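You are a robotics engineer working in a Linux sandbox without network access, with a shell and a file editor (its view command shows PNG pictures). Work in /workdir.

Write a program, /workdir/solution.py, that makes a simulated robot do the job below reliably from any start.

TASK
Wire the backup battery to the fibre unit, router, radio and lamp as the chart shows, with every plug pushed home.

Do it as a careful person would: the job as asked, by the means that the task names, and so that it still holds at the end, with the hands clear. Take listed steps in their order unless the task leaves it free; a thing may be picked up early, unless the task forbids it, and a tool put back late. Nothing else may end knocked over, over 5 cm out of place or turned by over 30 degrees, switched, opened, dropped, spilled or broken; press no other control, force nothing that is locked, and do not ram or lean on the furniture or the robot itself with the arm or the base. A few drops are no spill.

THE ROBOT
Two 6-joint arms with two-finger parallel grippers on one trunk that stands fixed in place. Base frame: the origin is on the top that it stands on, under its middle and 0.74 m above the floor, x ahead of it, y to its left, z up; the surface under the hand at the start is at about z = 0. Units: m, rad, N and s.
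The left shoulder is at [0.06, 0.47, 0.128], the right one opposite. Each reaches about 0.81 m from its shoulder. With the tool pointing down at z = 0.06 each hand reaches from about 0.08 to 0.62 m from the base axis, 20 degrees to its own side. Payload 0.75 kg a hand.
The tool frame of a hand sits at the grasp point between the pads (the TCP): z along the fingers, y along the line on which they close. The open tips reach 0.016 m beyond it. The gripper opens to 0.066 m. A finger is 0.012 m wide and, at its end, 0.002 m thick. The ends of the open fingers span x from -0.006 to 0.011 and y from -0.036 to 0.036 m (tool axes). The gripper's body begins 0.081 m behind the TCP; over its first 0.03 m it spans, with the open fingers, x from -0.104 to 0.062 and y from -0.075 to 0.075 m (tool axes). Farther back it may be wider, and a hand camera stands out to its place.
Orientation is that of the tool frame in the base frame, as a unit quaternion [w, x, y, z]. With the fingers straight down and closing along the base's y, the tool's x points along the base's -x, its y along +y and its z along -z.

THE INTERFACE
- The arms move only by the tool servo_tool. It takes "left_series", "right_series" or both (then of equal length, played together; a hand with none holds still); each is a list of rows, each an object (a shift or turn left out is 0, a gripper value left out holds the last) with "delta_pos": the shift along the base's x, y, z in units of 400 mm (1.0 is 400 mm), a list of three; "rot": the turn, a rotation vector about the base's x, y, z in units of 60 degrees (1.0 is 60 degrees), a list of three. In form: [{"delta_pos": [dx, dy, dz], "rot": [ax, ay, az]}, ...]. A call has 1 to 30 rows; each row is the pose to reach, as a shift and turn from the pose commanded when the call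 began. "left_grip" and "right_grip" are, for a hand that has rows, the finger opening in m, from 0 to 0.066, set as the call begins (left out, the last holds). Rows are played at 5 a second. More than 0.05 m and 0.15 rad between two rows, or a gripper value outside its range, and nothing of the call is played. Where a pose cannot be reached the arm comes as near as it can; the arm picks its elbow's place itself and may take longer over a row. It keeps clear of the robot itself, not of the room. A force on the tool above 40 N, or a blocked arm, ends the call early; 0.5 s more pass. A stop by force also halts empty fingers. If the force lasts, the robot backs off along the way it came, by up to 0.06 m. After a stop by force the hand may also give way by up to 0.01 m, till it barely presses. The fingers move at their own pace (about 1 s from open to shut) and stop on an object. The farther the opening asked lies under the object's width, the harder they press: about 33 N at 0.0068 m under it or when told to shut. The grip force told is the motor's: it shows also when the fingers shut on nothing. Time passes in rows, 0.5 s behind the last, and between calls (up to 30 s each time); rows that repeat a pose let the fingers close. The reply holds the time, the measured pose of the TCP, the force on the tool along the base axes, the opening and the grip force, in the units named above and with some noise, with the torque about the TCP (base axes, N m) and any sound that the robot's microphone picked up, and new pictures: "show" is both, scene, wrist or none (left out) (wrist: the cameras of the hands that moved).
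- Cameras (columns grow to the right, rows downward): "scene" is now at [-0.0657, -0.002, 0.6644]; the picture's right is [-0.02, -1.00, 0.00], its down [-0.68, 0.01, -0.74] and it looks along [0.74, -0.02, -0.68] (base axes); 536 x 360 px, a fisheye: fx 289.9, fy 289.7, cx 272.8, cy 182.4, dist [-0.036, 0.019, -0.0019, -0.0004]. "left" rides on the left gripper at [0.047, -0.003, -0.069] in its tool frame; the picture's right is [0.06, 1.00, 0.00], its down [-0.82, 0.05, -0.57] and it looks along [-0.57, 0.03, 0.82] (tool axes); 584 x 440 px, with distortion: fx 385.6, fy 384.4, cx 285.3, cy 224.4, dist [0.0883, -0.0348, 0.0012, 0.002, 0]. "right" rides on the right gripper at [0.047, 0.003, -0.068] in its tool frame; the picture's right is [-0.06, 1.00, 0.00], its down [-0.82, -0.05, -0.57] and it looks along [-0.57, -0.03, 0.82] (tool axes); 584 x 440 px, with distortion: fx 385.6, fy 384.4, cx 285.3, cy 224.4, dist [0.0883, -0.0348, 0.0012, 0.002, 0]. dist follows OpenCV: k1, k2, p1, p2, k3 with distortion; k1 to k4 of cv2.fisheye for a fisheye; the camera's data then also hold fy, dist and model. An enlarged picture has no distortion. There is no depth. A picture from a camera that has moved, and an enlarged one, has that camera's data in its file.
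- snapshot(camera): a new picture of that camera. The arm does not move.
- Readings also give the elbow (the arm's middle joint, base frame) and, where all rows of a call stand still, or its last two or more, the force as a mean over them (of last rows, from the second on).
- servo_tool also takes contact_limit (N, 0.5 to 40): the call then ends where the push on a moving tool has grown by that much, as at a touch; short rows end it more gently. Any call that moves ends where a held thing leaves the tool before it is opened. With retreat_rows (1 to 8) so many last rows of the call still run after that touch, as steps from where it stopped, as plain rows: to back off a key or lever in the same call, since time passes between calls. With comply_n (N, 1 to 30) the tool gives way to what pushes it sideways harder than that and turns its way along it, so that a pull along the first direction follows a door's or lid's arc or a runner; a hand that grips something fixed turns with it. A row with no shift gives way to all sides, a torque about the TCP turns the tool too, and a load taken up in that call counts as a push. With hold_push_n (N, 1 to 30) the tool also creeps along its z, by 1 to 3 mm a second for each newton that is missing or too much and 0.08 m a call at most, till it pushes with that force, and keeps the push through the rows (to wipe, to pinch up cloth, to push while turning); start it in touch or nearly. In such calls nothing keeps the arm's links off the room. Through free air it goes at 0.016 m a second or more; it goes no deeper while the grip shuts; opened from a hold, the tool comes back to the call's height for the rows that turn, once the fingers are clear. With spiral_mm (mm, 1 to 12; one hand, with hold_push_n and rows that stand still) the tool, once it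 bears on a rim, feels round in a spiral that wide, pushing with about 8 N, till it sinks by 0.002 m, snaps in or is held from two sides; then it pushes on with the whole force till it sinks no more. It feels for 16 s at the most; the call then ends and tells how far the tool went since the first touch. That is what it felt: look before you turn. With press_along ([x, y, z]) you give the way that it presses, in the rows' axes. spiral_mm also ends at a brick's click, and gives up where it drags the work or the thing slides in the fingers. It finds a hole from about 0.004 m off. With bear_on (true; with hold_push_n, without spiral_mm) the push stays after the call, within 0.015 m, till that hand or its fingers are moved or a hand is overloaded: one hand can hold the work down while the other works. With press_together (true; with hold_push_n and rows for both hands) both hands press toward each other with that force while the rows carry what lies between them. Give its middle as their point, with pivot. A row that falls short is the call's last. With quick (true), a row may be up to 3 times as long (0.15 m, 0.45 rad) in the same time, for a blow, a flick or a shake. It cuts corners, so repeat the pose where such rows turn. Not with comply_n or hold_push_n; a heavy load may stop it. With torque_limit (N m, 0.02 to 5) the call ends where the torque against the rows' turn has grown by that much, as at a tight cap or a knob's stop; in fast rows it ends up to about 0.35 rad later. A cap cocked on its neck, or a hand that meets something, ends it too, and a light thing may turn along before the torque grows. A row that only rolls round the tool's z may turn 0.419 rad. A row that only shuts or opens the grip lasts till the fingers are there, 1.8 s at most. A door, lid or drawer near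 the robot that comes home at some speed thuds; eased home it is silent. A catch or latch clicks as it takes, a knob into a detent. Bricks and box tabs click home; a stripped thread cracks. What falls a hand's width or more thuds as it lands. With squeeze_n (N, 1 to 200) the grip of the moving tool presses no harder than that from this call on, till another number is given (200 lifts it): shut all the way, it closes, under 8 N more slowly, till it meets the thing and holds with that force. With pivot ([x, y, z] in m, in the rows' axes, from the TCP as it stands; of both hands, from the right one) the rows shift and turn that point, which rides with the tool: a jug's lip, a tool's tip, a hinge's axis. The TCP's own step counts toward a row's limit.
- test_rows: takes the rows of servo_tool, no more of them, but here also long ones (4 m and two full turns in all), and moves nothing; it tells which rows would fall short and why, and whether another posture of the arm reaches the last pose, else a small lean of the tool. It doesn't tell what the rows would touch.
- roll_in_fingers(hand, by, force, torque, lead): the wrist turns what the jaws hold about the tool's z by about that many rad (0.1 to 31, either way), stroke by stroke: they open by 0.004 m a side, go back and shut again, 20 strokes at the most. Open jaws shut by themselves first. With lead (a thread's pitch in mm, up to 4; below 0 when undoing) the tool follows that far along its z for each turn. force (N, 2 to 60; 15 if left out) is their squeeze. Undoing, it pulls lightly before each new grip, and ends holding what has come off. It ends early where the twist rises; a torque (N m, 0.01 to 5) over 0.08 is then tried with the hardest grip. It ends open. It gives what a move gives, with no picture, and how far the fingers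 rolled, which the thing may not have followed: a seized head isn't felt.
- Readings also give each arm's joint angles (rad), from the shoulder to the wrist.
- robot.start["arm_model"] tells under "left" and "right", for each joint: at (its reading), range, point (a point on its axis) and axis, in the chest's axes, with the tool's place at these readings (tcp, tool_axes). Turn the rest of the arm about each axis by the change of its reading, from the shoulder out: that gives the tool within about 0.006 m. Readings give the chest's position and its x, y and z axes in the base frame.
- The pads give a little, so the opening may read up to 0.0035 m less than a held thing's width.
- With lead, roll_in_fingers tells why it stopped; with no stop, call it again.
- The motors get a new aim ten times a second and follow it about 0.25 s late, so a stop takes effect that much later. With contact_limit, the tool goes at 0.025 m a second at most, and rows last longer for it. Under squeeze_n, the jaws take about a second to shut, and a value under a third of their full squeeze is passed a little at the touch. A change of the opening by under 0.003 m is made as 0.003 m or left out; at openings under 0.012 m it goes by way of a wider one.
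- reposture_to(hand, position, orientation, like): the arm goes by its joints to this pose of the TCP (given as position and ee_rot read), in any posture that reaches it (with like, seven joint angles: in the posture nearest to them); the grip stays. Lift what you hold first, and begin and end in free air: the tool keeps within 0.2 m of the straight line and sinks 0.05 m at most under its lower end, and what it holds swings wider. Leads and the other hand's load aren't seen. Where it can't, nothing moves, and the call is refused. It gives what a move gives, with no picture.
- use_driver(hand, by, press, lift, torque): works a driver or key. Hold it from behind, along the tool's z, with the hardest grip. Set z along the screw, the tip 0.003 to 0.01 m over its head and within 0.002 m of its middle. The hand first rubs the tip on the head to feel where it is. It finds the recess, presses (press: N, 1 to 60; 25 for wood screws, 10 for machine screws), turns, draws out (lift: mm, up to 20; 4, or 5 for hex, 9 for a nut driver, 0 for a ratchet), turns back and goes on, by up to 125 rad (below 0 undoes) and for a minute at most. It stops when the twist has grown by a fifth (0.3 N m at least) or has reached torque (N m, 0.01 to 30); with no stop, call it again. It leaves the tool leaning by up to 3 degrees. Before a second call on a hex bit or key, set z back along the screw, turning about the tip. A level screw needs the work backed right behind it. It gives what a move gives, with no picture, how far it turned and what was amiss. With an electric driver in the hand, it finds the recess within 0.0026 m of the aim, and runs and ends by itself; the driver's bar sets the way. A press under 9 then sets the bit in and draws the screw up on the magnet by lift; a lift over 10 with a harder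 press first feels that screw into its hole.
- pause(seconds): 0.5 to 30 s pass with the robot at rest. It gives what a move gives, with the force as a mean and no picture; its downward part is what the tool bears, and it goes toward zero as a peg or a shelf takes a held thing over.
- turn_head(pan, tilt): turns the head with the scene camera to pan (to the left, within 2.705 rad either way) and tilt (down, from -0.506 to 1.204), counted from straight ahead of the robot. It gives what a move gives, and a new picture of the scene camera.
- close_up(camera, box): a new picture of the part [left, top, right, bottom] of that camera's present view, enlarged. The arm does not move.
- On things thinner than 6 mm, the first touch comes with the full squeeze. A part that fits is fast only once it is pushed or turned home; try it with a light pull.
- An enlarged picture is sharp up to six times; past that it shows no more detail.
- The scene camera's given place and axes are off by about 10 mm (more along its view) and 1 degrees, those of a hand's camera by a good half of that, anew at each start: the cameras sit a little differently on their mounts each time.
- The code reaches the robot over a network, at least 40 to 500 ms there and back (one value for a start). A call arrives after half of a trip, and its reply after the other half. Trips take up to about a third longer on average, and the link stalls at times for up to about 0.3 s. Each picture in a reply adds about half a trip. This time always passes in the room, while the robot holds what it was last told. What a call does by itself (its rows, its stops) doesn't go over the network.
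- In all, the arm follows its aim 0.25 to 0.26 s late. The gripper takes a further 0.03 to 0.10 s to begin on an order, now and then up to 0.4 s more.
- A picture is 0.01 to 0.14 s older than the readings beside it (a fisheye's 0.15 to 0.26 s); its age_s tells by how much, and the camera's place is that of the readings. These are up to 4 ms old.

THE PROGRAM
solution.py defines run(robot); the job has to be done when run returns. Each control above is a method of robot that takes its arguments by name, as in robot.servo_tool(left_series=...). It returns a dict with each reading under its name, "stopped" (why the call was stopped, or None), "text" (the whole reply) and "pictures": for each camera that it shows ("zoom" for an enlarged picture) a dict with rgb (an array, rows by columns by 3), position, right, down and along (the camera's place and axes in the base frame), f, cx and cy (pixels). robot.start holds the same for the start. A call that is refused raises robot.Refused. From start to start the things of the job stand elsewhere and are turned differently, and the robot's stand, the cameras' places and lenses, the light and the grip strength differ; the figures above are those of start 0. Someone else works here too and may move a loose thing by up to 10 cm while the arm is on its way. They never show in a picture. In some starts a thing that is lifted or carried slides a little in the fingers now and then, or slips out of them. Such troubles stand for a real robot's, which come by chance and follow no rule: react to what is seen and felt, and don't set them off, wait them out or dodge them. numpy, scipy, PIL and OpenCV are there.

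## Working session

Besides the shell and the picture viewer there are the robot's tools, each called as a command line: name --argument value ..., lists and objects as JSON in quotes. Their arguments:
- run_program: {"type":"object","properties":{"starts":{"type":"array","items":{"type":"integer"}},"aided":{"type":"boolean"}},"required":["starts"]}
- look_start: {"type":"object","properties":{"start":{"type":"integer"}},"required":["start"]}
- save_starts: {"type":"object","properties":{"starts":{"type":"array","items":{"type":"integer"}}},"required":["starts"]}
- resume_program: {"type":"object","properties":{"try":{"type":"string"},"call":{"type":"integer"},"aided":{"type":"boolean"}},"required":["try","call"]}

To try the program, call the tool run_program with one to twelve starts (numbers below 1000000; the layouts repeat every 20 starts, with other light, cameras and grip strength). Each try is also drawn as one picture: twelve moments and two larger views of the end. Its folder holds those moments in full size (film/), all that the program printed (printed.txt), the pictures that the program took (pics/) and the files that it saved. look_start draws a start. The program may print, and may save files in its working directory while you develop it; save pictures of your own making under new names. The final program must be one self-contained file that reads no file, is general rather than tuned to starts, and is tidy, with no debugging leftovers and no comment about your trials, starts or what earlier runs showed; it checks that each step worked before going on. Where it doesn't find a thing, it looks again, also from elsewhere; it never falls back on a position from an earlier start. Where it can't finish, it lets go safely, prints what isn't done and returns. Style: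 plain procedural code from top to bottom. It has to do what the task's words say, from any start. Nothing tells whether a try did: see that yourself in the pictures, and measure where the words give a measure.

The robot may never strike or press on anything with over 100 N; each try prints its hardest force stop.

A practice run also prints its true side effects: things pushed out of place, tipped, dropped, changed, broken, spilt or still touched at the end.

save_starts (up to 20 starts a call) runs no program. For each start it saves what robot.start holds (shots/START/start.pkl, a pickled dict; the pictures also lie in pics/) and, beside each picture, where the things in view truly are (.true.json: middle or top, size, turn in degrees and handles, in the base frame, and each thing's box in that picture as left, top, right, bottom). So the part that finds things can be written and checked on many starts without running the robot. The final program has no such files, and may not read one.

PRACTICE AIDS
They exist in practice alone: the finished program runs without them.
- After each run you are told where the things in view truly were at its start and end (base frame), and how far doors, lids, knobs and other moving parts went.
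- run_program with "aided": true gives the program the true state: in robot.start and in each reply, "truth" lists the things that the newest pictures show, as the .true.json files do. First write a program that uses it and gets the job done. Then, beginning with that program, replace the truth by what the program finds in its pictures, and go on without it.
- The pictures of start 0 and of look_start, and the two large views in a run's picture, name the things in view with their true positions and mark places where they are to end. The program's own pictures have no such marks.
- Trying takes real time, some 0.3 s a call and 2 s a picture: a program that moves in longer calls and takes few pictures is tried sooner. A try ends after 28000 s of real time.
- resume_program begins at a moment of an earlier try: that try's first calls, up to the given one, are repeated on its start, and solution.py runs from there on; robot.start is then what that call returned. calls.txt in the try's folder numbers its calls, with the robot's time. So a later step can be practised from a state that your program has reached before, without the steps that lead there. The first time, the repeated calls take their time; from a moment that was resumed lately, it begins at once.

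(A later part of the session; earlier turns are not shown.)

View /workdir/view/m.png

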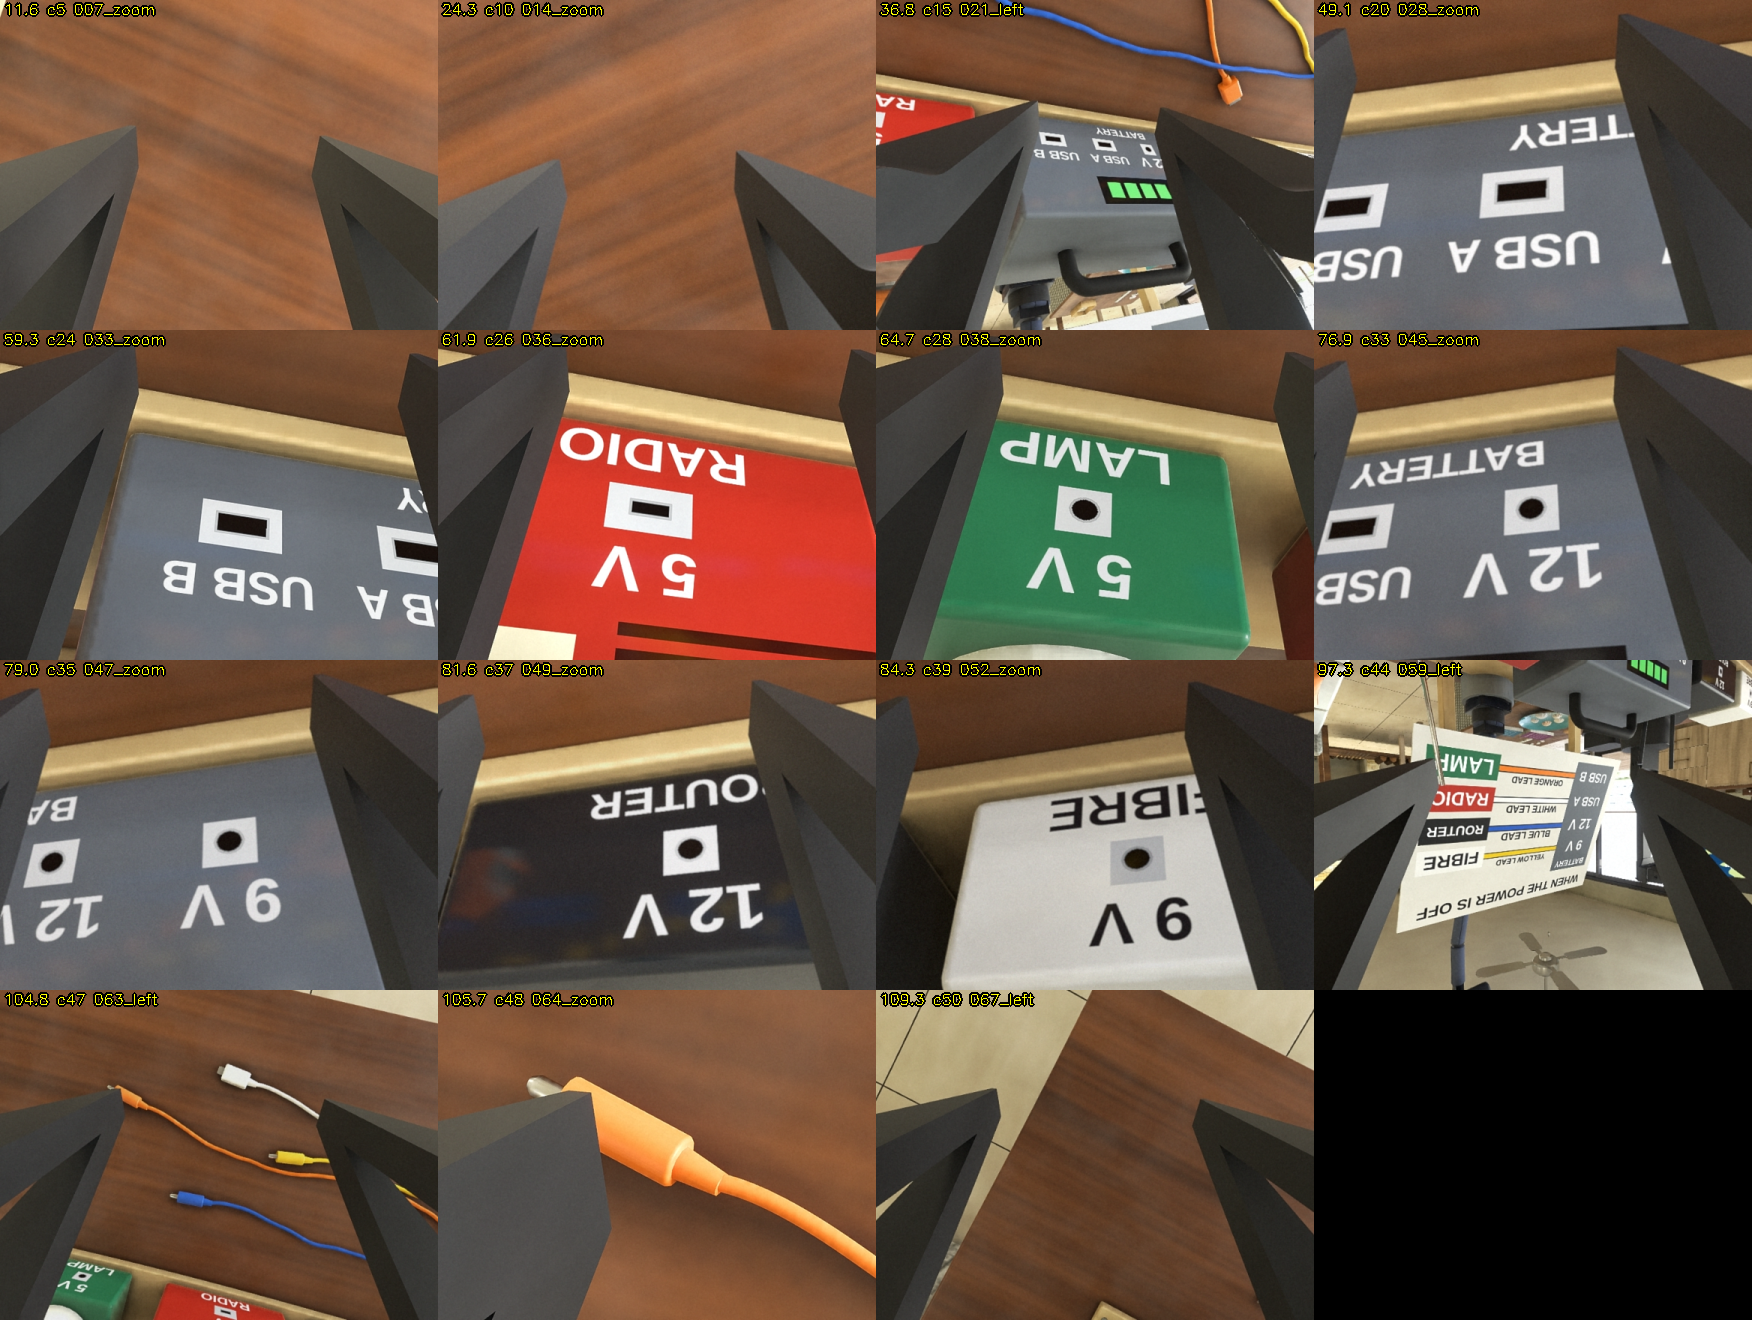

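```bash
cd /workdir; ls src dev runs; wc -l src/*; cat dev/b.sh; cat src/p0_head.py src/p1_arm.py src/p2_cam.py
```

```text
dev:
a1.py
a2.py
a3.py
a4.py
a5.py
a6.py
a7.py
a8.py
b.sh
ba.pkl
ba.py
cam.py
d1.py
d2.py
d3.py
d4.py
e1.py
e10.py
e11.py
e12.py
e2.py
e3.py
e4.py
e5.py
e6.py
e7.py
e8.py
e9.py
fr.py
kin.py
kin2.py
look.py
mk.sh
mont.py
off.py
plot.py
pv.py
sub.py
t1.py
t10.py
t11.py
t12.py
t13.py
t14.py
t15.py
t16.py
t17.py
t2.py
t3.py
t4.py
t5.py
t6.py
t7.py
t8.py
t9.py
trace.py
xj.py
xlib.py
xvis.py

runs:
002_start1
003_start0
004_start0
004_start1
004_start2
005_start0
006_start0
007_start0
008_start0
009_start0
010_start0
011_start0
012_start0
013_start0
014_start0
015_start0
016_start0
017_start0
017_start3
017_start5
018_start0
019_start0
019_start1
019_start2
019_start3
019_start4
019_start5
019_start6
019_start7
019_start8
019_start9
020_start0
021_start0
022_start0
023_start0
024_start0
025_start0
026_start0
027_start0
028_start0

src:
p0_head.py
p1_arm.py
p2_cam.py
p3_fit.py
p4_room.py
p5_table.py
p6_board.py
p7_pick.py
p8_push.py
p9_main.py
   17 src/p0_head.py
  176 src/p1_arm.py
   73 src/p2_cam.py
  173 src/p3_fit.py
   63 src/p4_room.py
  130 src/p5_table.py
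  123 src/p6_board.py
  200 src/p7_pick.py
  133 src/p8_push.py
  143 src/p9_main.py
 1231 total
#!/bin/bash
cd /workdir; cat src/p*.py "${@/#/dev/}" > solution.py; python3 -c "exec(open('solution.py').read())" && (python3 -m pyflakes solution.py 2>/dev/null | head; true)
"""Wire the backup battery to the four devices as the chart shows."""
from itertools import permutations
from types import SimpleNamespace

import cv2
import numpy as np
from scipy.spatial.transform import Rotation

HANDS = ('left', 'right')
SIDE = {'left': 1, 'right': -1}
X, Y, Z = np.eye(3)


class Setback(Exception):
    """A step did not work; the job takes a new look and tries again."""


# ---------------------------------------------------------------- the arms

SHOULDER = np.array([0.06, 0.47, 0.128])
UPPER_ARM = np.array([0.05955, 0.0, 0.3])
FOREARM = 0.3
WRIST_TO_TCP = 0.1993
REACH = 0.599
JOINT_RANGE = np.array([[-3.054, -1.815, 0.035, -3.054, -1.832, -3.054],
                        [3.054, 1.221, 3.106, 3.054, 2.199, 3.054]])
TOOL_ON_WRIST = np.array([[0.0, 0, 1], [0, 1, 0], [-1, 0, 0]])
# A joint rests short of its aim by its sag, and by its friction on the side it came from (rad).
SAG = np.array([0.0, -0.019, -0.007, 0.001, 0.0, 0.0])
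FRICTION = np.array([0.002, 0.015, 0.007, 0.003, 0.003, 0.002])
STIFFNESS = np.array([70.0, 135.0, 120.0, 58.0, 58.0, 10.0])


def turn(vector):
    return Rotation.from_rotvec(vector).as_matrix()


def turn_vector(matrix):
    return Rotation.from_matrix(matrix).as_rotvec()


def unit(vector):
    return vector / np.linalg.norm(vector)


def heading(degrees):
    return np.array([np.cos(np.radians(degrees)), np.sin(np.radians(degrees)), 0.0])


def wrap(degrees):
    return (degrees + 180) % 360 - 180


def hand_axes(yaw, pitch=0.0, roll=0.0):
    """Fingers down, camera side towards yaw, the wrist leant that way by pitch; roll is about the level x."""
    return Rotation.from_euler('ZXY', [yaw, roll, pitch], degrees=True).as_matrix() * [1, -1, -1]


def forward(hand, joints):
    """Place and axes of the tool, and its Jacobian."""
    side = SIDE[hand]
    pivots = np.array([[0, 0, -side], Y, Y, [-side, 0, 0], Y, [-side, 0, 0]], float)
    links = [SHOULDER * [1, side, 1], 0 * X, UPPER_ARM, FOREARM * X, 0 * X, 0 * X]
    place, axes, points, lines = np.zeros(3), np.eye(3), [], []
    for pivot, link, angle in zip(pivots, links, joints - [0, 0, np.pi / 2, 0, 0, 0]):
        place = place + axes @ link
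        points.append(place)
        lines.append(axes @ pivot)
        axes = axes @ turn(pivot * angle)
    place = place + axes[:, 0] * WRIST_TO_TCP
    return place, axes @ TOOL_ON_WRIST, np.vstack([np.cross(lines, place - points).T, np.transpose(lines)])


def wrist_offset(hand, place, axes):
    return place - axes[:, 2] * WRIST_TO_TCP - SHOULDER * [1, SIDE[hand], 1]


def inverse(hand, place, axes):
    side = SIDE[hand]
    wrist = wrist_offset(hand, place, axes)
    upper, bend = np.linalg.norm(UPPER_ARM), np.arctan2(UPPER_ARM[0], UPPER_ARM[2])
    span = min(np.linalg.norm(wrist), upper + FOREARM - 1e-4)
    bearing = np.arctan2(wrist[1], wrist[0])
    rise = np.arctan2(wrist[2], np.hypot(wrist[0], wrist[1]))
    shoulder = np.pi / 2 - rise - bend - np.arccos((upper ** 2 + span ** 2 - FOREARM ** 2) / (2 * upper * span))
    elbow = np.pi + bend - np.arccos((upper ** 2 + FOREARM ** 2 - span ** 2) / (2 * upper * FOREARM))
    rest = turn(Y * (np.pi / 2 - shoulder - elbow)) @ turn(-Z * bearing) @ axes @ TOOL_ON_WRIST.T
    return np.array([-side * bearing, shoulder, elbow, -side * np.arctan2(rest[1, 0], -rest[2, 0]),
                     np.arccos(np.clip(rest[0, 0], -1, 1)), -side * np.arctan2(rest[0, 1], rest[0, 2])])


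def reachable(hand, place, axes, slack=0.0, joint_slack=0.04):
    if np.linalg.norm(wrist_offset(hand, place, axes)) > REACH - slack:
        return False
    joints = inverse(hand, place, axes)
    return bool(np.all(joints > JOINT_RANGE[0] + joint_slack) and np.all(joints < JOINT_RANGE[1] - joint_slack))


def lean_to_reach(hand, place, axes):
    """The axes, leant towards the shoulder as far as it takes to reach the place."""
    for _ in range(120):
        wrist = wrist_offset(hand, place, axes)
        if np.linalg.norm(wrist) <= REACH:
            break
        axes = turn(0.005 * unit(np.cross(axes[:, 2], wrist))) @ axes
    return axes


def joints_now(job, hand):
    """The joint readings, which are coarse, refined by the reading of the tool's place."""
    joints = np.delete(job.reading[hand + '_joint angles'], 2)
    place, _, jacobian = forward(hand, joints)
    return joints + np.linalg.pinv(jacobian[:3]) @ (job.reading[hand + '_position'] - place)


def tool_pose(job, hand):
    return forward(hand, joints_now(job, hand))[:2]


def opening(job, hand):
    return job.reading[hand + '_opening']


def take_command(job, hand, place, axes):
    """Go to a pose by the joints, after which the commanded pose is known exactly."""
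    x, y, z, w = Rotation.from_matrix(axes).as_quat()
    joints = inverse(hand, place, axes)
    job.reading = job.robot.reposture_to(hand=hand, position=place.tolist(), orientation=[w, x, y, z],
                                         like=np.insert(joints, 2, 0.0).tolist())
    job.aim[hand] = joints


def play(job, hand, aims, grip=None):
    """Command these joint angles one after the other, in rows short enough for the servo."""
    path = [job.aim[hand]]
    for aim in np.clip(aims, JOINT_RANGE[0] + 0.005, JOINT_RANGE[1] - 0.005):
        (place, axes, _), (last_place, last_axes, _) = forward(hand, aim), forward(hand, path[-1])
        length = max(np.linalg.norm(place - last_place) / 0.04, np.linalg.norm(turn_vector(axes @ last_axes.T)) / 0.13)
        path += list(np.linspace(path[-1], aim, int(length) + 2)[1:])
    for first in range(1, len(path), 22):
        start, start_axes, _ = forward(hand, job.aim[hand])
        rows = []
        for aim in path[first:first + 22]:
            place, axes, _ = forward(hand, aim)
            rows.append({'delta_pos': ((place - start) / 0.4).tolist(),
                         'rot': (turn_vector(axes @ start_axes.T) / (np.pi / 3)).tolist()})
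        order = {hand + '_series': rows}
        if grip is not None and first == 1:
            order[hand + '_grip'] = float(grip)
        job.reading = job.robot.servo_tool(**order)
        job.aim[hand] = aim
        trace('sound', job.reading['text'].split('sound')[-1][:80]) if 'sound' in job.reading['text'] else None
        trace_servo(job, hand)
        if job.reading['stopped']:
            job.aim[hand] = joints_now(job, hand)
            raise Setback('the %s arm stopped: %s' % (hand, job.reading['stopped']))


def joint_path(hand, joints, poses, pace):
    """Joint angles along straight lines through the poses."""
    path = [joints]
    for place, axes in poses:
        begin, end = path[-1], inverse(hand, place, lean_to_reach(hand, place, axes))
        start = forward(hand, begin)[0]
        count = int(max(np.linalg.norm(place - start) / pace, np.abs(end - begin)[3:].max() / 0.12)) + 1
        for share in np.arange(1, count + 1) / count:
            blend = begin + share * (end - begin)
            between = start + share * (place - start)
            joints = inverse(hand, between, lean_to_reach(hand, between, forward(hand, blend)[1]))
            path.append(joints if np.abs(joints - blend).max() < 1.0 else blend)


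def move(job, hand, *poses, pace=0.03, grip=None):
    """Take the tool through the poses, making up for sag and friction; gives how far each joint fell short."""
    path, aims = joint_path(hand, joints_now(job, hand), poses, pace), []
    for joints, step in zip(path[1:], np.diff(path, axis=0)):
        job.way[hand] = np.where(np.abs(step) > 0.001, np.sign(step), job.way[hand])
        aims.append(joints + SAG + FRICTION * job.way[hand] + job.trim[hand])
    play(job, hand, aims + aims[-1:] * 2, grip)
    return path[-1] - joints_now(job, hand)


def nudge(job, hand, place, axes, pace=0.012, gain=0.6):
    """A short move in free air, from whose shortfall the next one learns."""
    short = move(job, hand, (place, axes), pace=pace)
    job.trim[hand] = np.clip(job.trim[hand] + gain * short, -0.03, 0.03)


def set_grip(job, hand, width):
    play(job, hand, [job.aim[hand]] * 5, width)


# ---------------------------------------------------------------- the hand cameras

def camera_of(job, hand, picture):
    """A picture with its lens, and its place corrected by what the fingertips showed."""
    tool, mount = tool_pose(job, hand), job.mount[hand]
    return SimpleNamespace(
        rgb=np.ascontiguousarray(picture['rgb']), smooth=cv2.GaussianBlur(picture['rgb'].astype(np.float32), (0, 0), 1.0),
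        tool=tool, place=placed(mount.place + mount.error, *tool), axes=tool[1] @ mount.axes,
        focal=np.array([picture['f'], picture.get('fy', picture['f'])]),
        centre=np.array([picture['cx'], picture['cy']]), bend=picture.get('dist'))


def project(view, points):
    local = (np.asarray(points) - view.place) @ view.axes
    flat = local[..., :2] / np.maximum(local[..., 2:], 1e-3)
    if view.bend is not None:
        k1, k2, p1, p2, k3 = view.bend
        x, y = flat[..., 0], flat[..., 1]
        square = np.minimum(x * x + y * y, 1.5)
        gain = 1 + square * (k1 + square * (k2 + square * k3))
        flat = np.stack([x * gain + 2 * p1 * x * y + p2 * (square + 2 * x * x),
                         y * gain + 2 * p2 * x * y + p1 * (square + 2 * y * y)], -1)
    return flat * view.focal + view.centre


def sample(image, pixels):
    pixels = np.asarray(pixels, np.float32)
    return cv2.remap(image, pixels[..., 0], pixels[..., 1], cv2.INTER_LINEAR, borderMode=cv2.BORDER_REPLICATE)


def snapshot(job, hand):
    return camera_of(job, hand, job.robot.snapshot(camera=hand)['pictures'][hand])


def close_up(job, hand, points):
    """An enlarged picture that holds these points, or None where they are out of view."""
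    whole = SimpleNamespace(**vars(job.lens[hand]))
    place, axes = tool_pose(job, hand)
    whole.place, whole.axes = place + axes @ (job.mount[hand].place + job.mount[hand].error), axes @ job.mount[hand].axes
    size = np.array(whole.rgb.shape[1::-1], float)
    pixels = project(whole, points)
    middle = (pixels.min(0) + pixels.max(0)) / 2
    if np.any(middle < 0) or np.any(middle > size):
        return None
    half = size / 2 * np.clip((np.ptp(pixels, axis=0) / size).max(), 0.18, 0.9)
    middle = np.clip(middle, half, size - half)
    box = np.clip(np.r_[middle - half, middle + half], 0, np.r_[size, size])
    return camera_of(job, hand, job.robot.close_up(camera=hand, box=box.tolist())['pictures']['zoom'])


def aim_camera(job, hand, place, target, yaw=0.0):
    """The tool pose that puts the camera at a place, looking at a target."""
    mount = job.mount[hand]
    axes = hand_axes(yaw, -35)
    along, wanted = axes @ mount.axes[:, 2], unit(np.subtract(target, place))
    axes = turn(unit(np.cross(along, wanted)) * np.arccos(along @ wanted)) @ axes
    return place - axes @ mount.place, axes


def new_job(robot):
    job = SimpleNamespace(robot=robot, reading=robot.start, aim={}, way={}, trim={}, mount={}, lens={}, busy=None,
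                          holding=None, sockets={}, board=SimpleNamespace(place=0.33 * X, axes=np.eye(3)))
    for hand in HANDS:
        picture = robot.start['pictures'][hand]
        place, axes = tool_pose(job, hand)
        left, _, right = np.linalg.svd(np.c_[picture['right'], picture['down'], picture['along']])
        job.mount[hand] = SimpleNamespace(place=axes.T @ (picture['position'] - place), axes=axes.T @ left @ right,
                                          error=np.zeros(3))
        job.lens[hand] = camera_of(job, hand, picture)
        job.way[hand], job.trim[hand] = np.zeros(6), np.zeros(6)
    return job
```

```bash
cd /workdir; cat src/p3_fit.py src/p4_room.py
```

```text
# ---------------------------------------------------------------- fitting shapes to edges
# A shape is a list of convex parts (corners, mix). The mix weighs red, green and blue so that the
# part is brighter than what lies around it; ANY_MIX stands for an edge of any colour.

ANY_MIX = (0.0, 0.0, 0.0)


def placed(corners, place, axes):
    return place + np.asarray(corners) @ axes.T


def box(xs, ys, zs):
    return np.array([[x, y, z] for x in xs for y in ys for z in zs], float)


def hull_of(view, corners):
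    """The corners on the outline of a convex part, their pixels, and the outward normal of each side."""
    pixels = project(view, corners)
    ring = cv2.convexHull(pixels.astype(np.float32), returnPoints=False)[:, 0]
    sides = np.roll(pixels[ring], -1, axis=0) - pixels[ring]
    lengths = np.maximum(np.linalg.norm(sides, axis=1), 1e-9)
    return corners[ring], pixels[ring], sides[:, ::-1] * [1, -1] / lengths[:, None], lengths


def outline(view, parts, place, axes, spacing, covers):
    """Points on the outlines of the parts that nothing covers, with their outward normals and mixes."""
    hulls = [hull_of(view, corners) for corners in covers]
    found = []
    for corners, mix in parts:
        hull = ring, _, normals, lengths = hull_of(view, placed(corners, place, axes))
        marks = np.r_[0, np.cumsum(lengths)]
        along = np.arange(spacing / 2, min(marks[-1], 4000), spacing)
        side = np.searchsorted(marks, along) - 1
        share = ((along - marks[side]) / lengths[side])[:, None]
        points = ring[side] * (1 - share) + np.roll(ring, -1, axis=0)[side] * share
        pixels = project(view, points)
        shown = np.all((pixels > 3) & (pixels < np.array(view.rgb.shape[1::-1]) - 4), axis=1)
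        for _, rim, outward, _ in hulls:
            shown &= ((pixels[:, None] - rim) * outward).sum(2).max(1) > 2.5
        found.append(np.c_[points, normals[side], np.tile(mix, (len(side), 1))][shown])
        hulls.append(hull)
    return np.split(np.concatenate(found), [3, 5], axis=1)


def edge_strength(drop, mixes):
    return np.where(mixes.any(-1), (drop * mixes).sum(-1), 0.6 * np.linalg.norm(drop, axis=-1))


def slide_shape(view, parts, place, axes, reach, contrast, depths=(0.0,), covers=()):
    """Try the shape at all shifts across the line of sight; gives the share of edges met at the best, and its place."""
    sight = unit(place - view.place)
    best = (0.0, place)
    for depth in depths:
        moved = place + depth * sight
        scale = view.focal[0] / ((moved - view.place) @ view.axes[:, 2])
        stride = max(1.5, reach * scale / 22)
        points, normals, mixes = outline(view, parts, moved, axes, max(0.0018 * scale, 3.0), covers)
        if len(points) < 8:
            continue
        pixels, normals = project(view, points), normals * (1 + stride)
        steps = np.arange(-reach * scale, reach * scale + stride, stride)
        shifts = np.stack(np.meshgrid(steps, steps), -1).reshape(-1, 1, 2)
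        drop = sample(view.smooth, shifts + pixels - normals) - sample(view.smooth, shifts + pixels + normals)
        scores = np.clip(edge_strength(drop, mixes) / contrast, -0.3, 1).mean(1)
        if scores.max() > best[0]:
            best = (scores.max(), moved + view.axes[:, :2] @ shifts[scores.argmax(), 0] / scale)
    return best


def find_edges(view, pixels, normals, mixes, reach):
    """How far along each normal the strongest edge lies, and how strong it is."""
    steps = np.arange(-reach - 1.5, reach + 1.6, 0.5)
    profile = sample(view.smooth, pixels[:, None] + steps[:, None] * normals[:, None])
    drop = edge_strength(profile[:, :-4] - profile[:, 4:], mixes[:, None])
    peak = (drop * (1 - 0.4 * (steps[2:-2] / reach) ** 2))[:, 1:-1].argmax(1) + 1
    before, at, after = (drop[np.arange(len(drop)), peak + k] for k in (-1, 0, 1))
    fine = np.clip(0.25 * (after - before) / np.maximum(2 * at - before - after, 1e-3), -0.5, 0.5)
    return steps[peak + 2] + fine, at


def fit_shape(view, parts, place, axes, spread, contrast, covers=(), reaches=(10, 7, 4, 3, 2, 2)):
    """Lay the outlines on the picture's edges; spread is how far place and turn may be off, in the shape's axes."""
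    change, share = np.zeros(6), 0.0
    spread = np.array(spread, float)
    moved, turned = place, axes
    for reach in reaches:
        points, normals, mixes = outline(view, parts, moved, turned, 3.0, covers)
        if len(points) < 20:
            return SimpleNamespace(place=place, axes=axes, share=0.0)
        pixels = project(view, points)
        gaps, strength = find_edges(view, pixels, normals, mixes, reach)
        motions = list(axes.T) + [np.cross(axis, points - moved) for axis in axes.T]
        slopes = np.transpose([((project(view, points + 1e-5 * motion) - pixels) * normals).sum(1) / 1e-5
                               for motion in motions])
        trust = np.clip(strength / contrast - 0.3, 0, 1)
        step = np.zeros(6)
        for width in (2.0, 1.0, 0.6, 0.5):
            weights = trust * np.maximum(0, 1 - ((gaps - slopes @ step) / (0.6 + width * reach)) ** 2) ** 2
            step = np.linalg.solve(slopes.T * weights @ slopes + np.diag(spread ** -2),
                                   slopes.T @ (weights * gaps) - change / spread ** 2)
        change += step
        moved, turned = place + axes @ change[:3], axes @ turn(change[3:])
        share = np.mean((trust > 0.1) * np.maximum(0, 1 - ((gaps - slopes @ step) / 2.5) ** 2))
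    return SimpleNamespace(place=moved, axes=turned, share=share)


# ---------------------------------------------------------------- the shapes of fingers, plugs and sockets

FINGER = np.r_[box((-0.001, 0.009), (0.0, 0.0013), [0.016]), box((-0.0147, 0.0167), (0.0036, 0.0193), [-0.024])]
FINGER_MIX = (-1.0, 0.0, 1.0)
METAL_MIX = (-0.6, 0.0, 1.0)
MIX = {'blue': (-0.5, 0.0, 1.0), 'yellow': (0.5, 0.5, -0.6), 'orange': (1.0, 0.0, -0.6), 'white': (0.0, 0.0, 1.0)}
BODY = 0.028
# Widths and heights of the body, the metal tip, the socket's plate and its hole; then the tip's length.
KINDS = {'round': SimpleNamespace(body=(0.01244, 0.01244), tip=(0.0055, 0.0055), plate=(0.014, 0.014),
                                  hole=(0.00625, 0.0061), length=0.0093),
         'flat': SimpleNamespace(body=(0.017, 0.010), tip=(0.012, 0.0045), plate=(0.022, 0.014),
                                 hole=(0.01305, 0.0054), length=0.009),
         'small': SimpleNamespace(body=(0.017, 0.010), tip=(0.0083, 0.0026), plate=(0.022, 0.014),
                                  hole=(0.00945, 0.0034), length=0.0065)}


def fingers(width):
    return [(FINGER + Y * width / 2) * [1, side, 1] for side in (1, -1)]


def section(x, size, radius, steps=4):
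    """Points round a cross-section with rounded corners, square to the x axis."""
    angles = np.linspace(0, np.pi / 2, steps + 1)
    corner = np.c_[np.full(steps + 1, x), np.array(size) / 2 - radius + radius * np.c_[np.cos(angles), np.sin(angles)]]
    return np.concatenate([corner * [1, y, z] for y in (1, -1) for z in (1, -1)])


def plug_body(kind):
    """The body's corners; the plug's x points out of its tip, from the body's middle."""
    size, rounding, rings = np.array(KINDS[kind].body), 0.001 if kind == 'round' else 0.0018, []
    for angle in np.linspace(0, np.pi / 2, 4):
        inset = rounding * (1 - np.cos(angle))
        radius = (size[0] / 2 if kind == 'round' else rounding) - inset
        rings.append(section(rounding * (1 - np.sin(angle)) - BODY / 2, size - 2 * inset, radius))
    rear = np.concatenate(rings)
    return np.r_[rear, section(BODY / 2, size, size[0] / 2) if kind == 'round' else rear * [-1, 1, 1]]


def plug_tip(kind):
    size, end = np.array(KINDS[kind].tip), BODY / 2 + KINDS[kind].length
    nose = size / 2 if kind == 'round' else size * [1, 0.5] - [0.0012, 0]
    return np.concatenate([section(x, across, across[0] / 2 if kind == 'round' else 0.0)
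                           for x, across in ((BODY / 2, size), (end - 0.002, size), (end, nose))])


def plug_collar():
    return np.r_[section(-BODY / 2, (0.008, 0.008), 0.004), section(-BODY / 2 - 0.012, (0.008, 0.008), 0.004)]


def socket_parts(kind):
    """The hole and the plate round it; the socket's x points into it."""
    sizes = KINDS[kind]
    return [(section(-0.0004, sizes.hole, sizes.hole[1] / 2 if kind == 'round' else 0.0, 8), (-0.33, -0.33, -0.33)),
            (section(0, sizes.plate, 0.0), ANY_MIX)]


def calibrate_camera(job, hand, view):
    """Find the open fingertips against the table, and from them where the camera sits on the hand."""
    place, axes = view.tool
    parts = [(corners, FINGER_MIX) for corners in fingers(opening(job, hand))]
    _, guess = slide_shape(view, parts, place, axes, 0.016, 30, np.arange(-0.026, 0.027, 0.002))
    fit = fit_shape(view, parts, guess, axes, [0.003] * 3 + [0.004] * 3, 12)
    if fit.share > 0.7:
        job.mount[hand].error = job.mount[hand].error - axes.T @ (fit.place - place)
    return fit.share > 0.7


# ---------------------------------------------------------------- keeping clear of the things on the board

# Boxes in the board's frame (its origin lies under the middle of the battery's face): x from, y from, x to, y to, top.
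OBSTACLES = np.array([[-0.13, -0.106, 0.0, 0.106, 0.108],      # battery
                      [-0.074, -0.062, -0.056, 0.062, 0.149],  # its handle
                      [-0.06, 0.13, 0.0, 0.27, 0.106],         # radio
                      [-0.055, 0.21, -0.035, 0.255, 0.196],    # its aerial
                      [-0.09, 0.305, -0.005, 0.387, 0.153],    # lamp
                      [-0.09, -0.39, 0.0, 0.39, 0.070],        # router, fibre unit and the lamp's foot
                      [-0.095, -0.27, -0.07, -0.15, 0.172],    # the router's aerials
                      [-0.30, -0.19, -0.16, 0.19, 0.40]])      # chart
HAND = np.concatenate([box((-0.015, 0.017), (-0.035, 0.035), [-0.025]),
                       box((-0.022, 0.03), (-0.05, 0.0, 0.05), [-0.06]),
                       box((-0.03, 0.005, 0.04), np.linspace(-0.075, 0.075, 9), (-0.081, -0.11)),
                       box((-0.04, -0.055, -0.07, -0.085), (-0.022, 0.0, 0.022), [-0.099]),
                       box([-0.104], (-0.022, 0.0, 0.022), (-0.11, -0.13)),
                       box([0.065], (-0.022, 0.022), (-0.065, -0.1))])
ARM_RADIUS = 0.042


def is_clear(job, hand, joints):
    """Whether hand and arm keep off the table and the things on the board, with room for the readings' errors."""
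    place, axes, _ = forward(hand, joints)
    shoulder, wrist = SHOULDER * [1, SIDE[hand], 1], place - axes[:, 2] * WRIST_TO_TCP
    elbow = shoulder + turn(-Z * SIDE[hand] * joints[0]) @ turn(Y * joints[1]) @ UPPER_ARM
    links = np.r_[np.linspace(shoulder, elbow, 10), np.linspace(elbow, wrist, 14), np.linspace(wrist, place, 6)[1:3]]
    points = (np.r_[placed(HAND, place, axes), links] - job.board.place) @ job.board.axes
    room = np.r_[0.002 + 0.06 * np.linalg.norm(HAND, axis=1), np.full(len(links), ARM_RADIUS)]
    beyond = np.maximum(points[:, None] - OBSTACLES[:, 2:], 0)
    beyond[..., :2] = np.maximum(beyond[..., :2], OBSTACLES[:, :2] - points[:, None, :2])
    return bool(np.all(np.minimum(np.linalg.norm(beyond, axis=2).min(1), points[:, 2]) > room))


def feasible(job, hand, place, axes, slack=0.004):
    return reachable(hand, place, axes, slack, 0.1) and is_clear(job, hand, inverse(hand, place, axes))


def travel(job, hand, place, axes, grip=None, heights=(0.10, 0.14, 0.18, 0.22), pace=0.035):
    """Go up, across and down to a pose, no higher than it takes to keep clear; the other arm makes way first."""
    if job.busy not in (None, hand):
        park(job, job.busy)
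    job.busy = hand
    start, start_axes = tool_pose(job, hand)
    for height in heights:
        poses = [(np.r_[start[:2], max(start[2], height)], start_axes), (np.r_[place[:2], max(place[2], height)], axes),
                 (place, axes)]
        path = joint_path(hand, joints_now(job, hand), poses[:2], 0.02)
        if all(is_clear(job, hand, joints) for joints in path if forward(hand, joints)[0][2] > height - 0.005):
            break
    move(job, hand, *poses, pace=pace, grip=grip)


def park_pose(hand):
    return np.array([0.42, 0.46 * SIDE[hand], 0.22]), hand_axes(100 * SIDE[hand])


def park(job, hand):
    job.busy = hand
    travel(job, hand, *park_pose(hand), heights=(0.14, 0.18, 0.22))
    take_command(job, hand, *park_pose(hand))
    job.trim[hand], job.busy = np.zeros(6), None
```

```bash
cd /workdir; cat src/p5_table.py src/p6_board.py
```

```text
# ---------------------------------------------------------------- finding the leads on the table

COLOURS = tuple(MIX)
BOARD_EDGE = 0.014
TABLE_EDGES = (0.32, 0.58)


def colour_of(rgb):
    """The number of the lead colour that each pixel is nearest to."""
    red, green, blue = np.moveaxis(np.asarray(rgb, float), -1, 0)
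    return np.select([blue > 1.35 * red, blue > 0.68 * red, green - blue > 0.7 * (red - blue)],
                     [COLOURS.index(name) for name in ('blue', 'white', 'yellow')], COLOURS.index('orange'))


def table_map(job, hand, view, middle, half, height=0.004):
    """The table round a point as seen from above, 1 mm a cell: the cells, which are seen, and the lead colour in each."""
    xs, ys = (middle[k] + np.arange(-half[k], half[k], 0.001) for k in (0, 1))
    cells = np.stack(np.meshgrid(xs, ys, [height], indexing='ij'), -1)[:, :, 0]
    pixels = project(view, cells)
    free = np.ones(view.rgb.shape[:2], np.uint8)
    for corners in fingers(opening(job, hand)):
        longer = np.r_[corners, corners[4:] + (corners[4:] - corners[:4]) * 0.3]
        cv2.fillConvexPoly(free, np.clip(hull_of(view, placed(longer, *view.tool))[1], -9000, 9000).astype(np.int32), 0)
    for socket in [socket for socket in job.sockets.values() if socket.filled]:
        corners = placed(box((-0.045, 0.0), *[(-0.013, 0.013)] * 2), socket.place, socket.axes)
        cv2.fillConvexPoly(free, np.clip(hull_of(view, corners)[1], -9000, 9000).astype(np.int32), 0)
    free = cv2.erode(free, np.ones((7, 7)), borderValue=0)
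    ahead, across, _ = np.moveaxis((cells - job.board.place) @ job.board.axes, -1, 0)
    seen = (sample(free, pixels) > 0) & (ahead > BOARD_EDGE) & (ahead < TABLE_EDGES[0]) & (np.abs(across) < TABLE_EDGES[1])
    rgb = sample(view.rgb, pixels)
    if seen.any():
        rgb[~seen] = np.median(rgb[seen], axis=0)
    wood = cv2.medianBlur(rgb, 51).astype(float) + 1
    colours = colour_of(rgb)
    stands_out = np.where(colours == COLOURS.index('blue'), rgb[..., 2] > 1.3 * wood[..., 2],
                          (rgb / wood)[..., :2].mean(-1) > 1.27)
    return SimpleNamespace(cells=cells, seen=seen, colours=np.where(seen & stands_out, colours, -1))


def plug_guesses(table, colour):
    """Where the map holds something of this colour with the outline of a plug, the likeliest first."""
    own = (table.colours == COLOURS.index(colour)).astype(np.float32)
    own_or_hidden = np.maximum(own, 0.5 * ((table.colours >= 0) | ~table.seen)).astype(np.float32)
    x, y = np.mgrid[-30:31, -30:31]
    scores, angles = [], np.arange(0, 360, 10)
    for angle in angles:
        along, across = x * heading(angle)[0] + y * heading(angle)[1], abs(y * heading(angle)[0] - x * heading(angle)[1])
        body, collar = (abs(along) < 13) & (across < 5.5), (abs(along + 22) < 6) & (across < 2.5)
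        flanks, ahead = (abs(along) < 18) & (abs(across - 12.5) < 2), (abs(along - 22) < 5) & (across < 7)
        scores.append(cv2.filter2D(own_or_hidden, -1, body / body.sum(), borderType=cv2.BORDER_CONSTANT)
                      + cv2.filter2D(own, -1, 0.3 * (body / body.sum() + collar / collar.sum() - ahead / ahead.sum())
                                     - flanks / flanks.sum(), borderType=cv2.BORDER_CONSTANT))
    best, guesses = np.max(scores, 0), []
    while best.max() > 1.1 and len(guesses) < 6:
        row, column = np.unravel_index(best.argmax(), best.shape)
        guesses.append(SimpleNamespace(place=table.cells[row, column] * [1, 1, 0] + 0.006 * Z, score=best.max(),
                                       axes=turn(Z * np.radians(angles[np.argmax(scores, 0)[row, column]]))))
        cv2.circle(best, (int(column), int(row)), 30, 0, -1)
    return guesses


def fit_plug(view, colour, kind, place, axes, spread, covers, reaches=(12, 8, 5, 3, 2)):
    fit = SimpleNamespace(place=place, axes=axes)
    for mix, contrast, stage in ((MIX[colour], 20, reaches), (ANY_MIX, 12, (3, 2, 2))):
        fit = fit_shape(view, [(plug_body(kind), mix)], fit.place, fit.axes, spread, contrast,
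                        [*covers, placed(plug_collar(), fit.place, fit.axes)], stage)
    return SimpleNamespace(colour=colour, kind=kind, **vars(fit))


def has_colour(view, plug):
    top = placed(box(np.linspace(-0.012, 0.012, 9), (-0.003, 0, 0.003), [0.002]), plug.place, plug.axes)
    return COLOURS[colour_of(np.median(sample(view.smooth, project(view, top)[None])[0], axis=0))] == plug.colour


def recognise_plug(job, hand, guess, colour, kinds, reach=0.006):
    """Enlarge a guess; gives the plug there, of the kind whose body and tip fit best, or None."""
    view = close_up(job, hand, guess.place + box(*[(-0.024 - reach, 0.024 + reach)] * 2, [0.0]))
    if view is None:
        return None
    covers = [placed(corners, *view.tool) for corners in fingers(opening(job, hand))]
    span = np.linalg.norm(guess.place - view.place)
    best, found = 0.0, None
    for kind in kinds:
        score, place = slide_shape(view, [(plug_body(kind), MIX[colour])], guess.place, guess.axes, reach, 40,
                                   np.linspace(-0.09, 0.09, 7) * span, covers)
        plug = fit_plug(view, colour, kind, place, guess.axes, [0.05 * span] * 3 + [0.03, 0.03, 0.1], covers)
        body = placed(plug_body(kind), plug.place, plug.axes)
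        metal = slide_shape(view, [(plug_tip(kind), METAL_MIX)], plug.place, plug.axes, 0.0003, 25, covers=[*covers, body])[0]
        own = has_colour(view, plug)
        trace('recognise', colour, kind, score, plug.share, metal, own, plug.place)
        if own and plug.share > 0.6 and abs(plug.place[2]) < 0.03 and plug.share + 0.5 * metal > best:
            best, found = plug.share + 0.5 * metal, plug
    return found


# Where the camera stands and where it looks, across the table, for the looks that cover one side of it.
LOOKS = ((0.50, 0.50), (0.36, 0.36), (0.22, 0.22), (0.11, 0.06))


def look_down(job, hand, across, towards):
    """Look at the table from above; gives its map."""
    ahead = job.board.place[0] + 0.16
    for height in (0.32, 0.30, 0.28):
        pose = aim_camera(job, hand, np.array([ahead, across, height]), (ahead - 0.005, towards, 0), 25 * SIDE[hand] * abs(across) / 0.5)
        if reachable(hand, *pose):
            break
    travel(job, hand, *pose, grip=0.066)
    return table_map(job, hand, snapshot(job, hand), (ahead + 0.005, towards), (0.16, 0.18))


def looks_from(across):
    """All the looks at the table, those nearest to a place first."""
    looks = [(hand, SIDE[hand] * stand, SIDE[hand] * towards) for hand in HANDS for stand, towards in LOOKS]
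    return sorted(looks, key=lambda look: abs(look[2] - across))


def find_plug(job, colour, kind, kinds, across, within):
    """Look over the table, from a place outwards, for a loose plug of this colour and kind."""
    for hand, stand, towards in looks_from(across):
        if abs(towards - across) > within + 0.1:
            break
        guesses = plug_guesses(look_down(job, hand, stand, towards), colour)
        trace('look', hand, towards, [np.r_[guess.place[:2], guess.score] for guess in guesses])
        for guess in sorted(guesses, key=lambda guess: (guess.score < 1.4, abs(guess.place[1] - across))):
            plug = abs(guess.place[1] - across) < within and recognise_plug(job, hand, guess, colour, kinds)
            if plug and plug.kind == kind:
                return plug
    raise Setback('no loose %s plug is in sight' % colour)


# ---------------------------------------------------------------- the board and its sockets

# Each socket's kind and its distance to the left of the battery's middle.
SOCKETS = {'9 V': ('round', -0.075), '12 V': ('round', -0.025), 'USB A': ('flat', 0.025), 'USB B': ('flat', 0.075),
           'router': ('round', -0.202), 'fibre unit': ('round', -0.346), 'radio': ('small', 0.198), 'lamp': ('round', 0.346)}
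PORTS = tuple(SOCKETS)[:4]
SOCKET_HEIGHT = 0.042
INWARDS = np.diag([-1.0, -1.0, 1.0])


def match_ports(view, face):
    """How well and where a row of dark holes in light plates lies on the upright plane at this distance."""
    ys, zs = np.arange(-0.30, 0.26, 0.001), np.arange(0.01, 0.075, 0.001)
    cells = np.stack(np.meshgrid([face], ys, zs, indexing='ij'), -1)[0]
    light = sample(view.smooth.min(2), project(view, cells))
    scores = []
    for kind, across in (SOCKETS[port] for port in PORTS):
        wide = round((KINDS[kind].plate[0] + KINDS[kind].hole[0]) * 250)
        rim = np.min([np.roll(light, step, (0, 1)) for step in ((wide, 0), (-wide, 0), (0, 5), (0, -5))], axis=0)
        spot = cv2.dilate(np.clip((rim - light) / (rim + 20), 0, 1), np.ones((3, 3)))
        scores.append(np.roll(spot, -round(across * 1000), 0))
    total = np.sort(scores, axis=0)[:3].mean(0)
    return total.max(), cells[np.unravel_index(total.argmax(), total.shape)]


def find_board(job):
    """Find the battery's ports; the devices stand in a row with them."""
    for hand, stand, towards in (('left', 0.13, 0.0), ('right', -0.13, -0.03), ('left', 0.17, 0.07), ('right', -0.17, -0.1)):
        travel(job, hand, *aim_camera(job, hand, np.array([0.47, stand, 0.21]), (0.30, towards, 0.04), 15 * SIDE[hand]))
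        view = snapshot(job, hand)
        score, place = max((match_ports(view, face) for face in np.arange(0.23, 0.385, 0.005)), key=lambda match: match[0])
        parts = [(corners - Y * SOCKETS[port][1], mix) for port in PORTS for corners, mix in socket_parts(SOCKETS[port][0])]
        covers = [placed(corners, *view.tool) for corners in fingers(opening(job, hand))]
        fit = fit_shape(view, parts, place, INWARDS, [0.01] * 3 + [0.05] * 3, 15, covers, (4, 3, 2, 2))
        trace('board', score, place, fit.share, fit.place)
        if score > 0.3 and fit.share > 0.6:
            job.board = SimpleNamespace(place=fit.place * [1, 1, 0], axes=np.eye(3))
            return
    raise Setback('the battery is not in sight')


def tool_for(place, axes, held):
    """The tool pose that puts what it holds, given in the tool's frame, at this pose."""
    tool_axes = axes @ held.axes.T
    return place - tool_axes @ held.place, tool_axes


def plug_before(socket, gap):
    """The pose of a plug whose tip is this far in front of the socket."""
    return socket.place - socket.axes[:, 0] * (gap + KINDS[socket.kind].length + BODY / 2), socket.axes


def find_hole(view, socket, reach):
    """How clearly and where, near a socket's place, a dark hole lies in a light plate."""
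    size = np.array(KINDS[socket.kind].hole)
    steps = np.arange(-reach, reach, 0.0004)
    shifts = np.stack(np.meshgrid([0.0], steps, steps), -1).reshape(-1, 1, 3)
    hole, plate = (sample(view.smooth.min(2), project(view, placed(shifts + section(0, ring, ring[1] / 2), socket.place, socket.axes)))
                   for ring in (0.55 * size, size + 0.0045))
    light = np.percentile(plate, 20, axis=1)
    scores = (light - hole.max(1)) / (light + 20)
    return scores.max(), placed(shifts[scores > scores.max() - 0.05].mean(0)[0], socket.place, socket.axes)


def fit_socket(view, socket, reach, covers):
    """Find a socket whose hole is in full view."""
    score, place = find_hole(view, socket, reach)
    parts = socket_parts(socket.kind)
    _, place = slide_shape(view, parts, place, socket.axes, 0.0015, 40, np.linspace(-reach, reach, 13), covers)
    fit = fit_shape(view, parts, place, socket.axes, [reach / 3] * 3 + [0.06] * 3, 10, covers, (6, 4, 3, 2, 2))
    trace(' hole', score)
    fit.share *= score > 0.4
    return fit


def look_at_socket(job, socket, reach):
    """Stand the empty hand in front of a socket, as it will hold the plug; gives the picture and the socket's fit."""
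    hand = 'left' if socket.place[1] > 0 else 'right'
    axes = hand_axes(10 * SIDE[hand], 12)
    place = socket.place + [0.06, 0, 0.03]
    travel(job, hand, place, lean_to_reach(hand, place, axes), grip=0.045, heights=(0.07, 0.1, 0.14, 0.18))
    view = close_up(job, hand, placed(box((-0.03, 0), *[(-0.016 - reach, 0.016 + reach)] * 2), socket.place, socket.axes))
    if view is None:
        raise Setback('the socket of the %s is out of view' % socket.name)
    return hand, view, fit_socket(view, socket, reach, [placed(corners, *view.tool) for corners in fingers(opening(job, hand))])


def find_sockets(job):
    """Look at each socket from near by, and lay the board's frame along them."""
    job.sockets = {}
    for name in ('USB A', 'USB B', 'radio', 'lamp', '12 V', '9 V', 'router', 'fibre unit'):
        kind, across = SOCKETS[name]
        socket = SimpleNamespace(name=name, kind=kind, axes=job.board.axes @ INWARDS, across=across, filled=False,
                                 place=placed([0, across, SOCKET_HEIGHT], job.board.place, job.board.axes))
        for reach in (0.016, 0.024):
            _, view, fit = look_at_socket(job, socket, reach)
            trace('socket', name, fit.share, fit.place, np.degrees(turn_vector(fit.axes @ INWARDS)))
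            if fit.share > 0.6:
                break
        else:
            raise Setback('the socket of the %s is not in sight' % name)
        socket.place = fit.place
        job.sockets[name] = socket
        offsets = np.array([known.across for known in job.sockets.values()])
        places = np.array([known.place for known in job.sockets.values()])
        spread = offsets - offsets.mean()
        job.board.axes = turn(-Z * (spread @ places[:, 0]) / (spread @ spread + 0.005))
        job.board.place = (places.mean(0) - job.board.axes[:, 1] * offsets.mean()) * [1, 1, 0]


def calibrate_cameras(job):
    for hand in HANDS:
        for across in (0.40, 0.30, 0.22, 0.35):
            travel(job, hand, *aim_camera(job, hand, np.array([0.48, across * SIDE[hand], 0.28]),
                                          (0.46, across * SIDE[hand], 0), 20 * SIDE[hand]), grip=0.04, heights=(0.2,))
            set_grip(job, hand, 0.04)
            view = close_up(job, hand, placed(box((-0.015, 0.02), (-0.042, 0.042), [0.016]), *tool_pose(job, hand)))
            if calibrate_camera(job, hand, view):
                break
        else:
            raise Setback('the %s fingertips are not in sight' % hand)
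```

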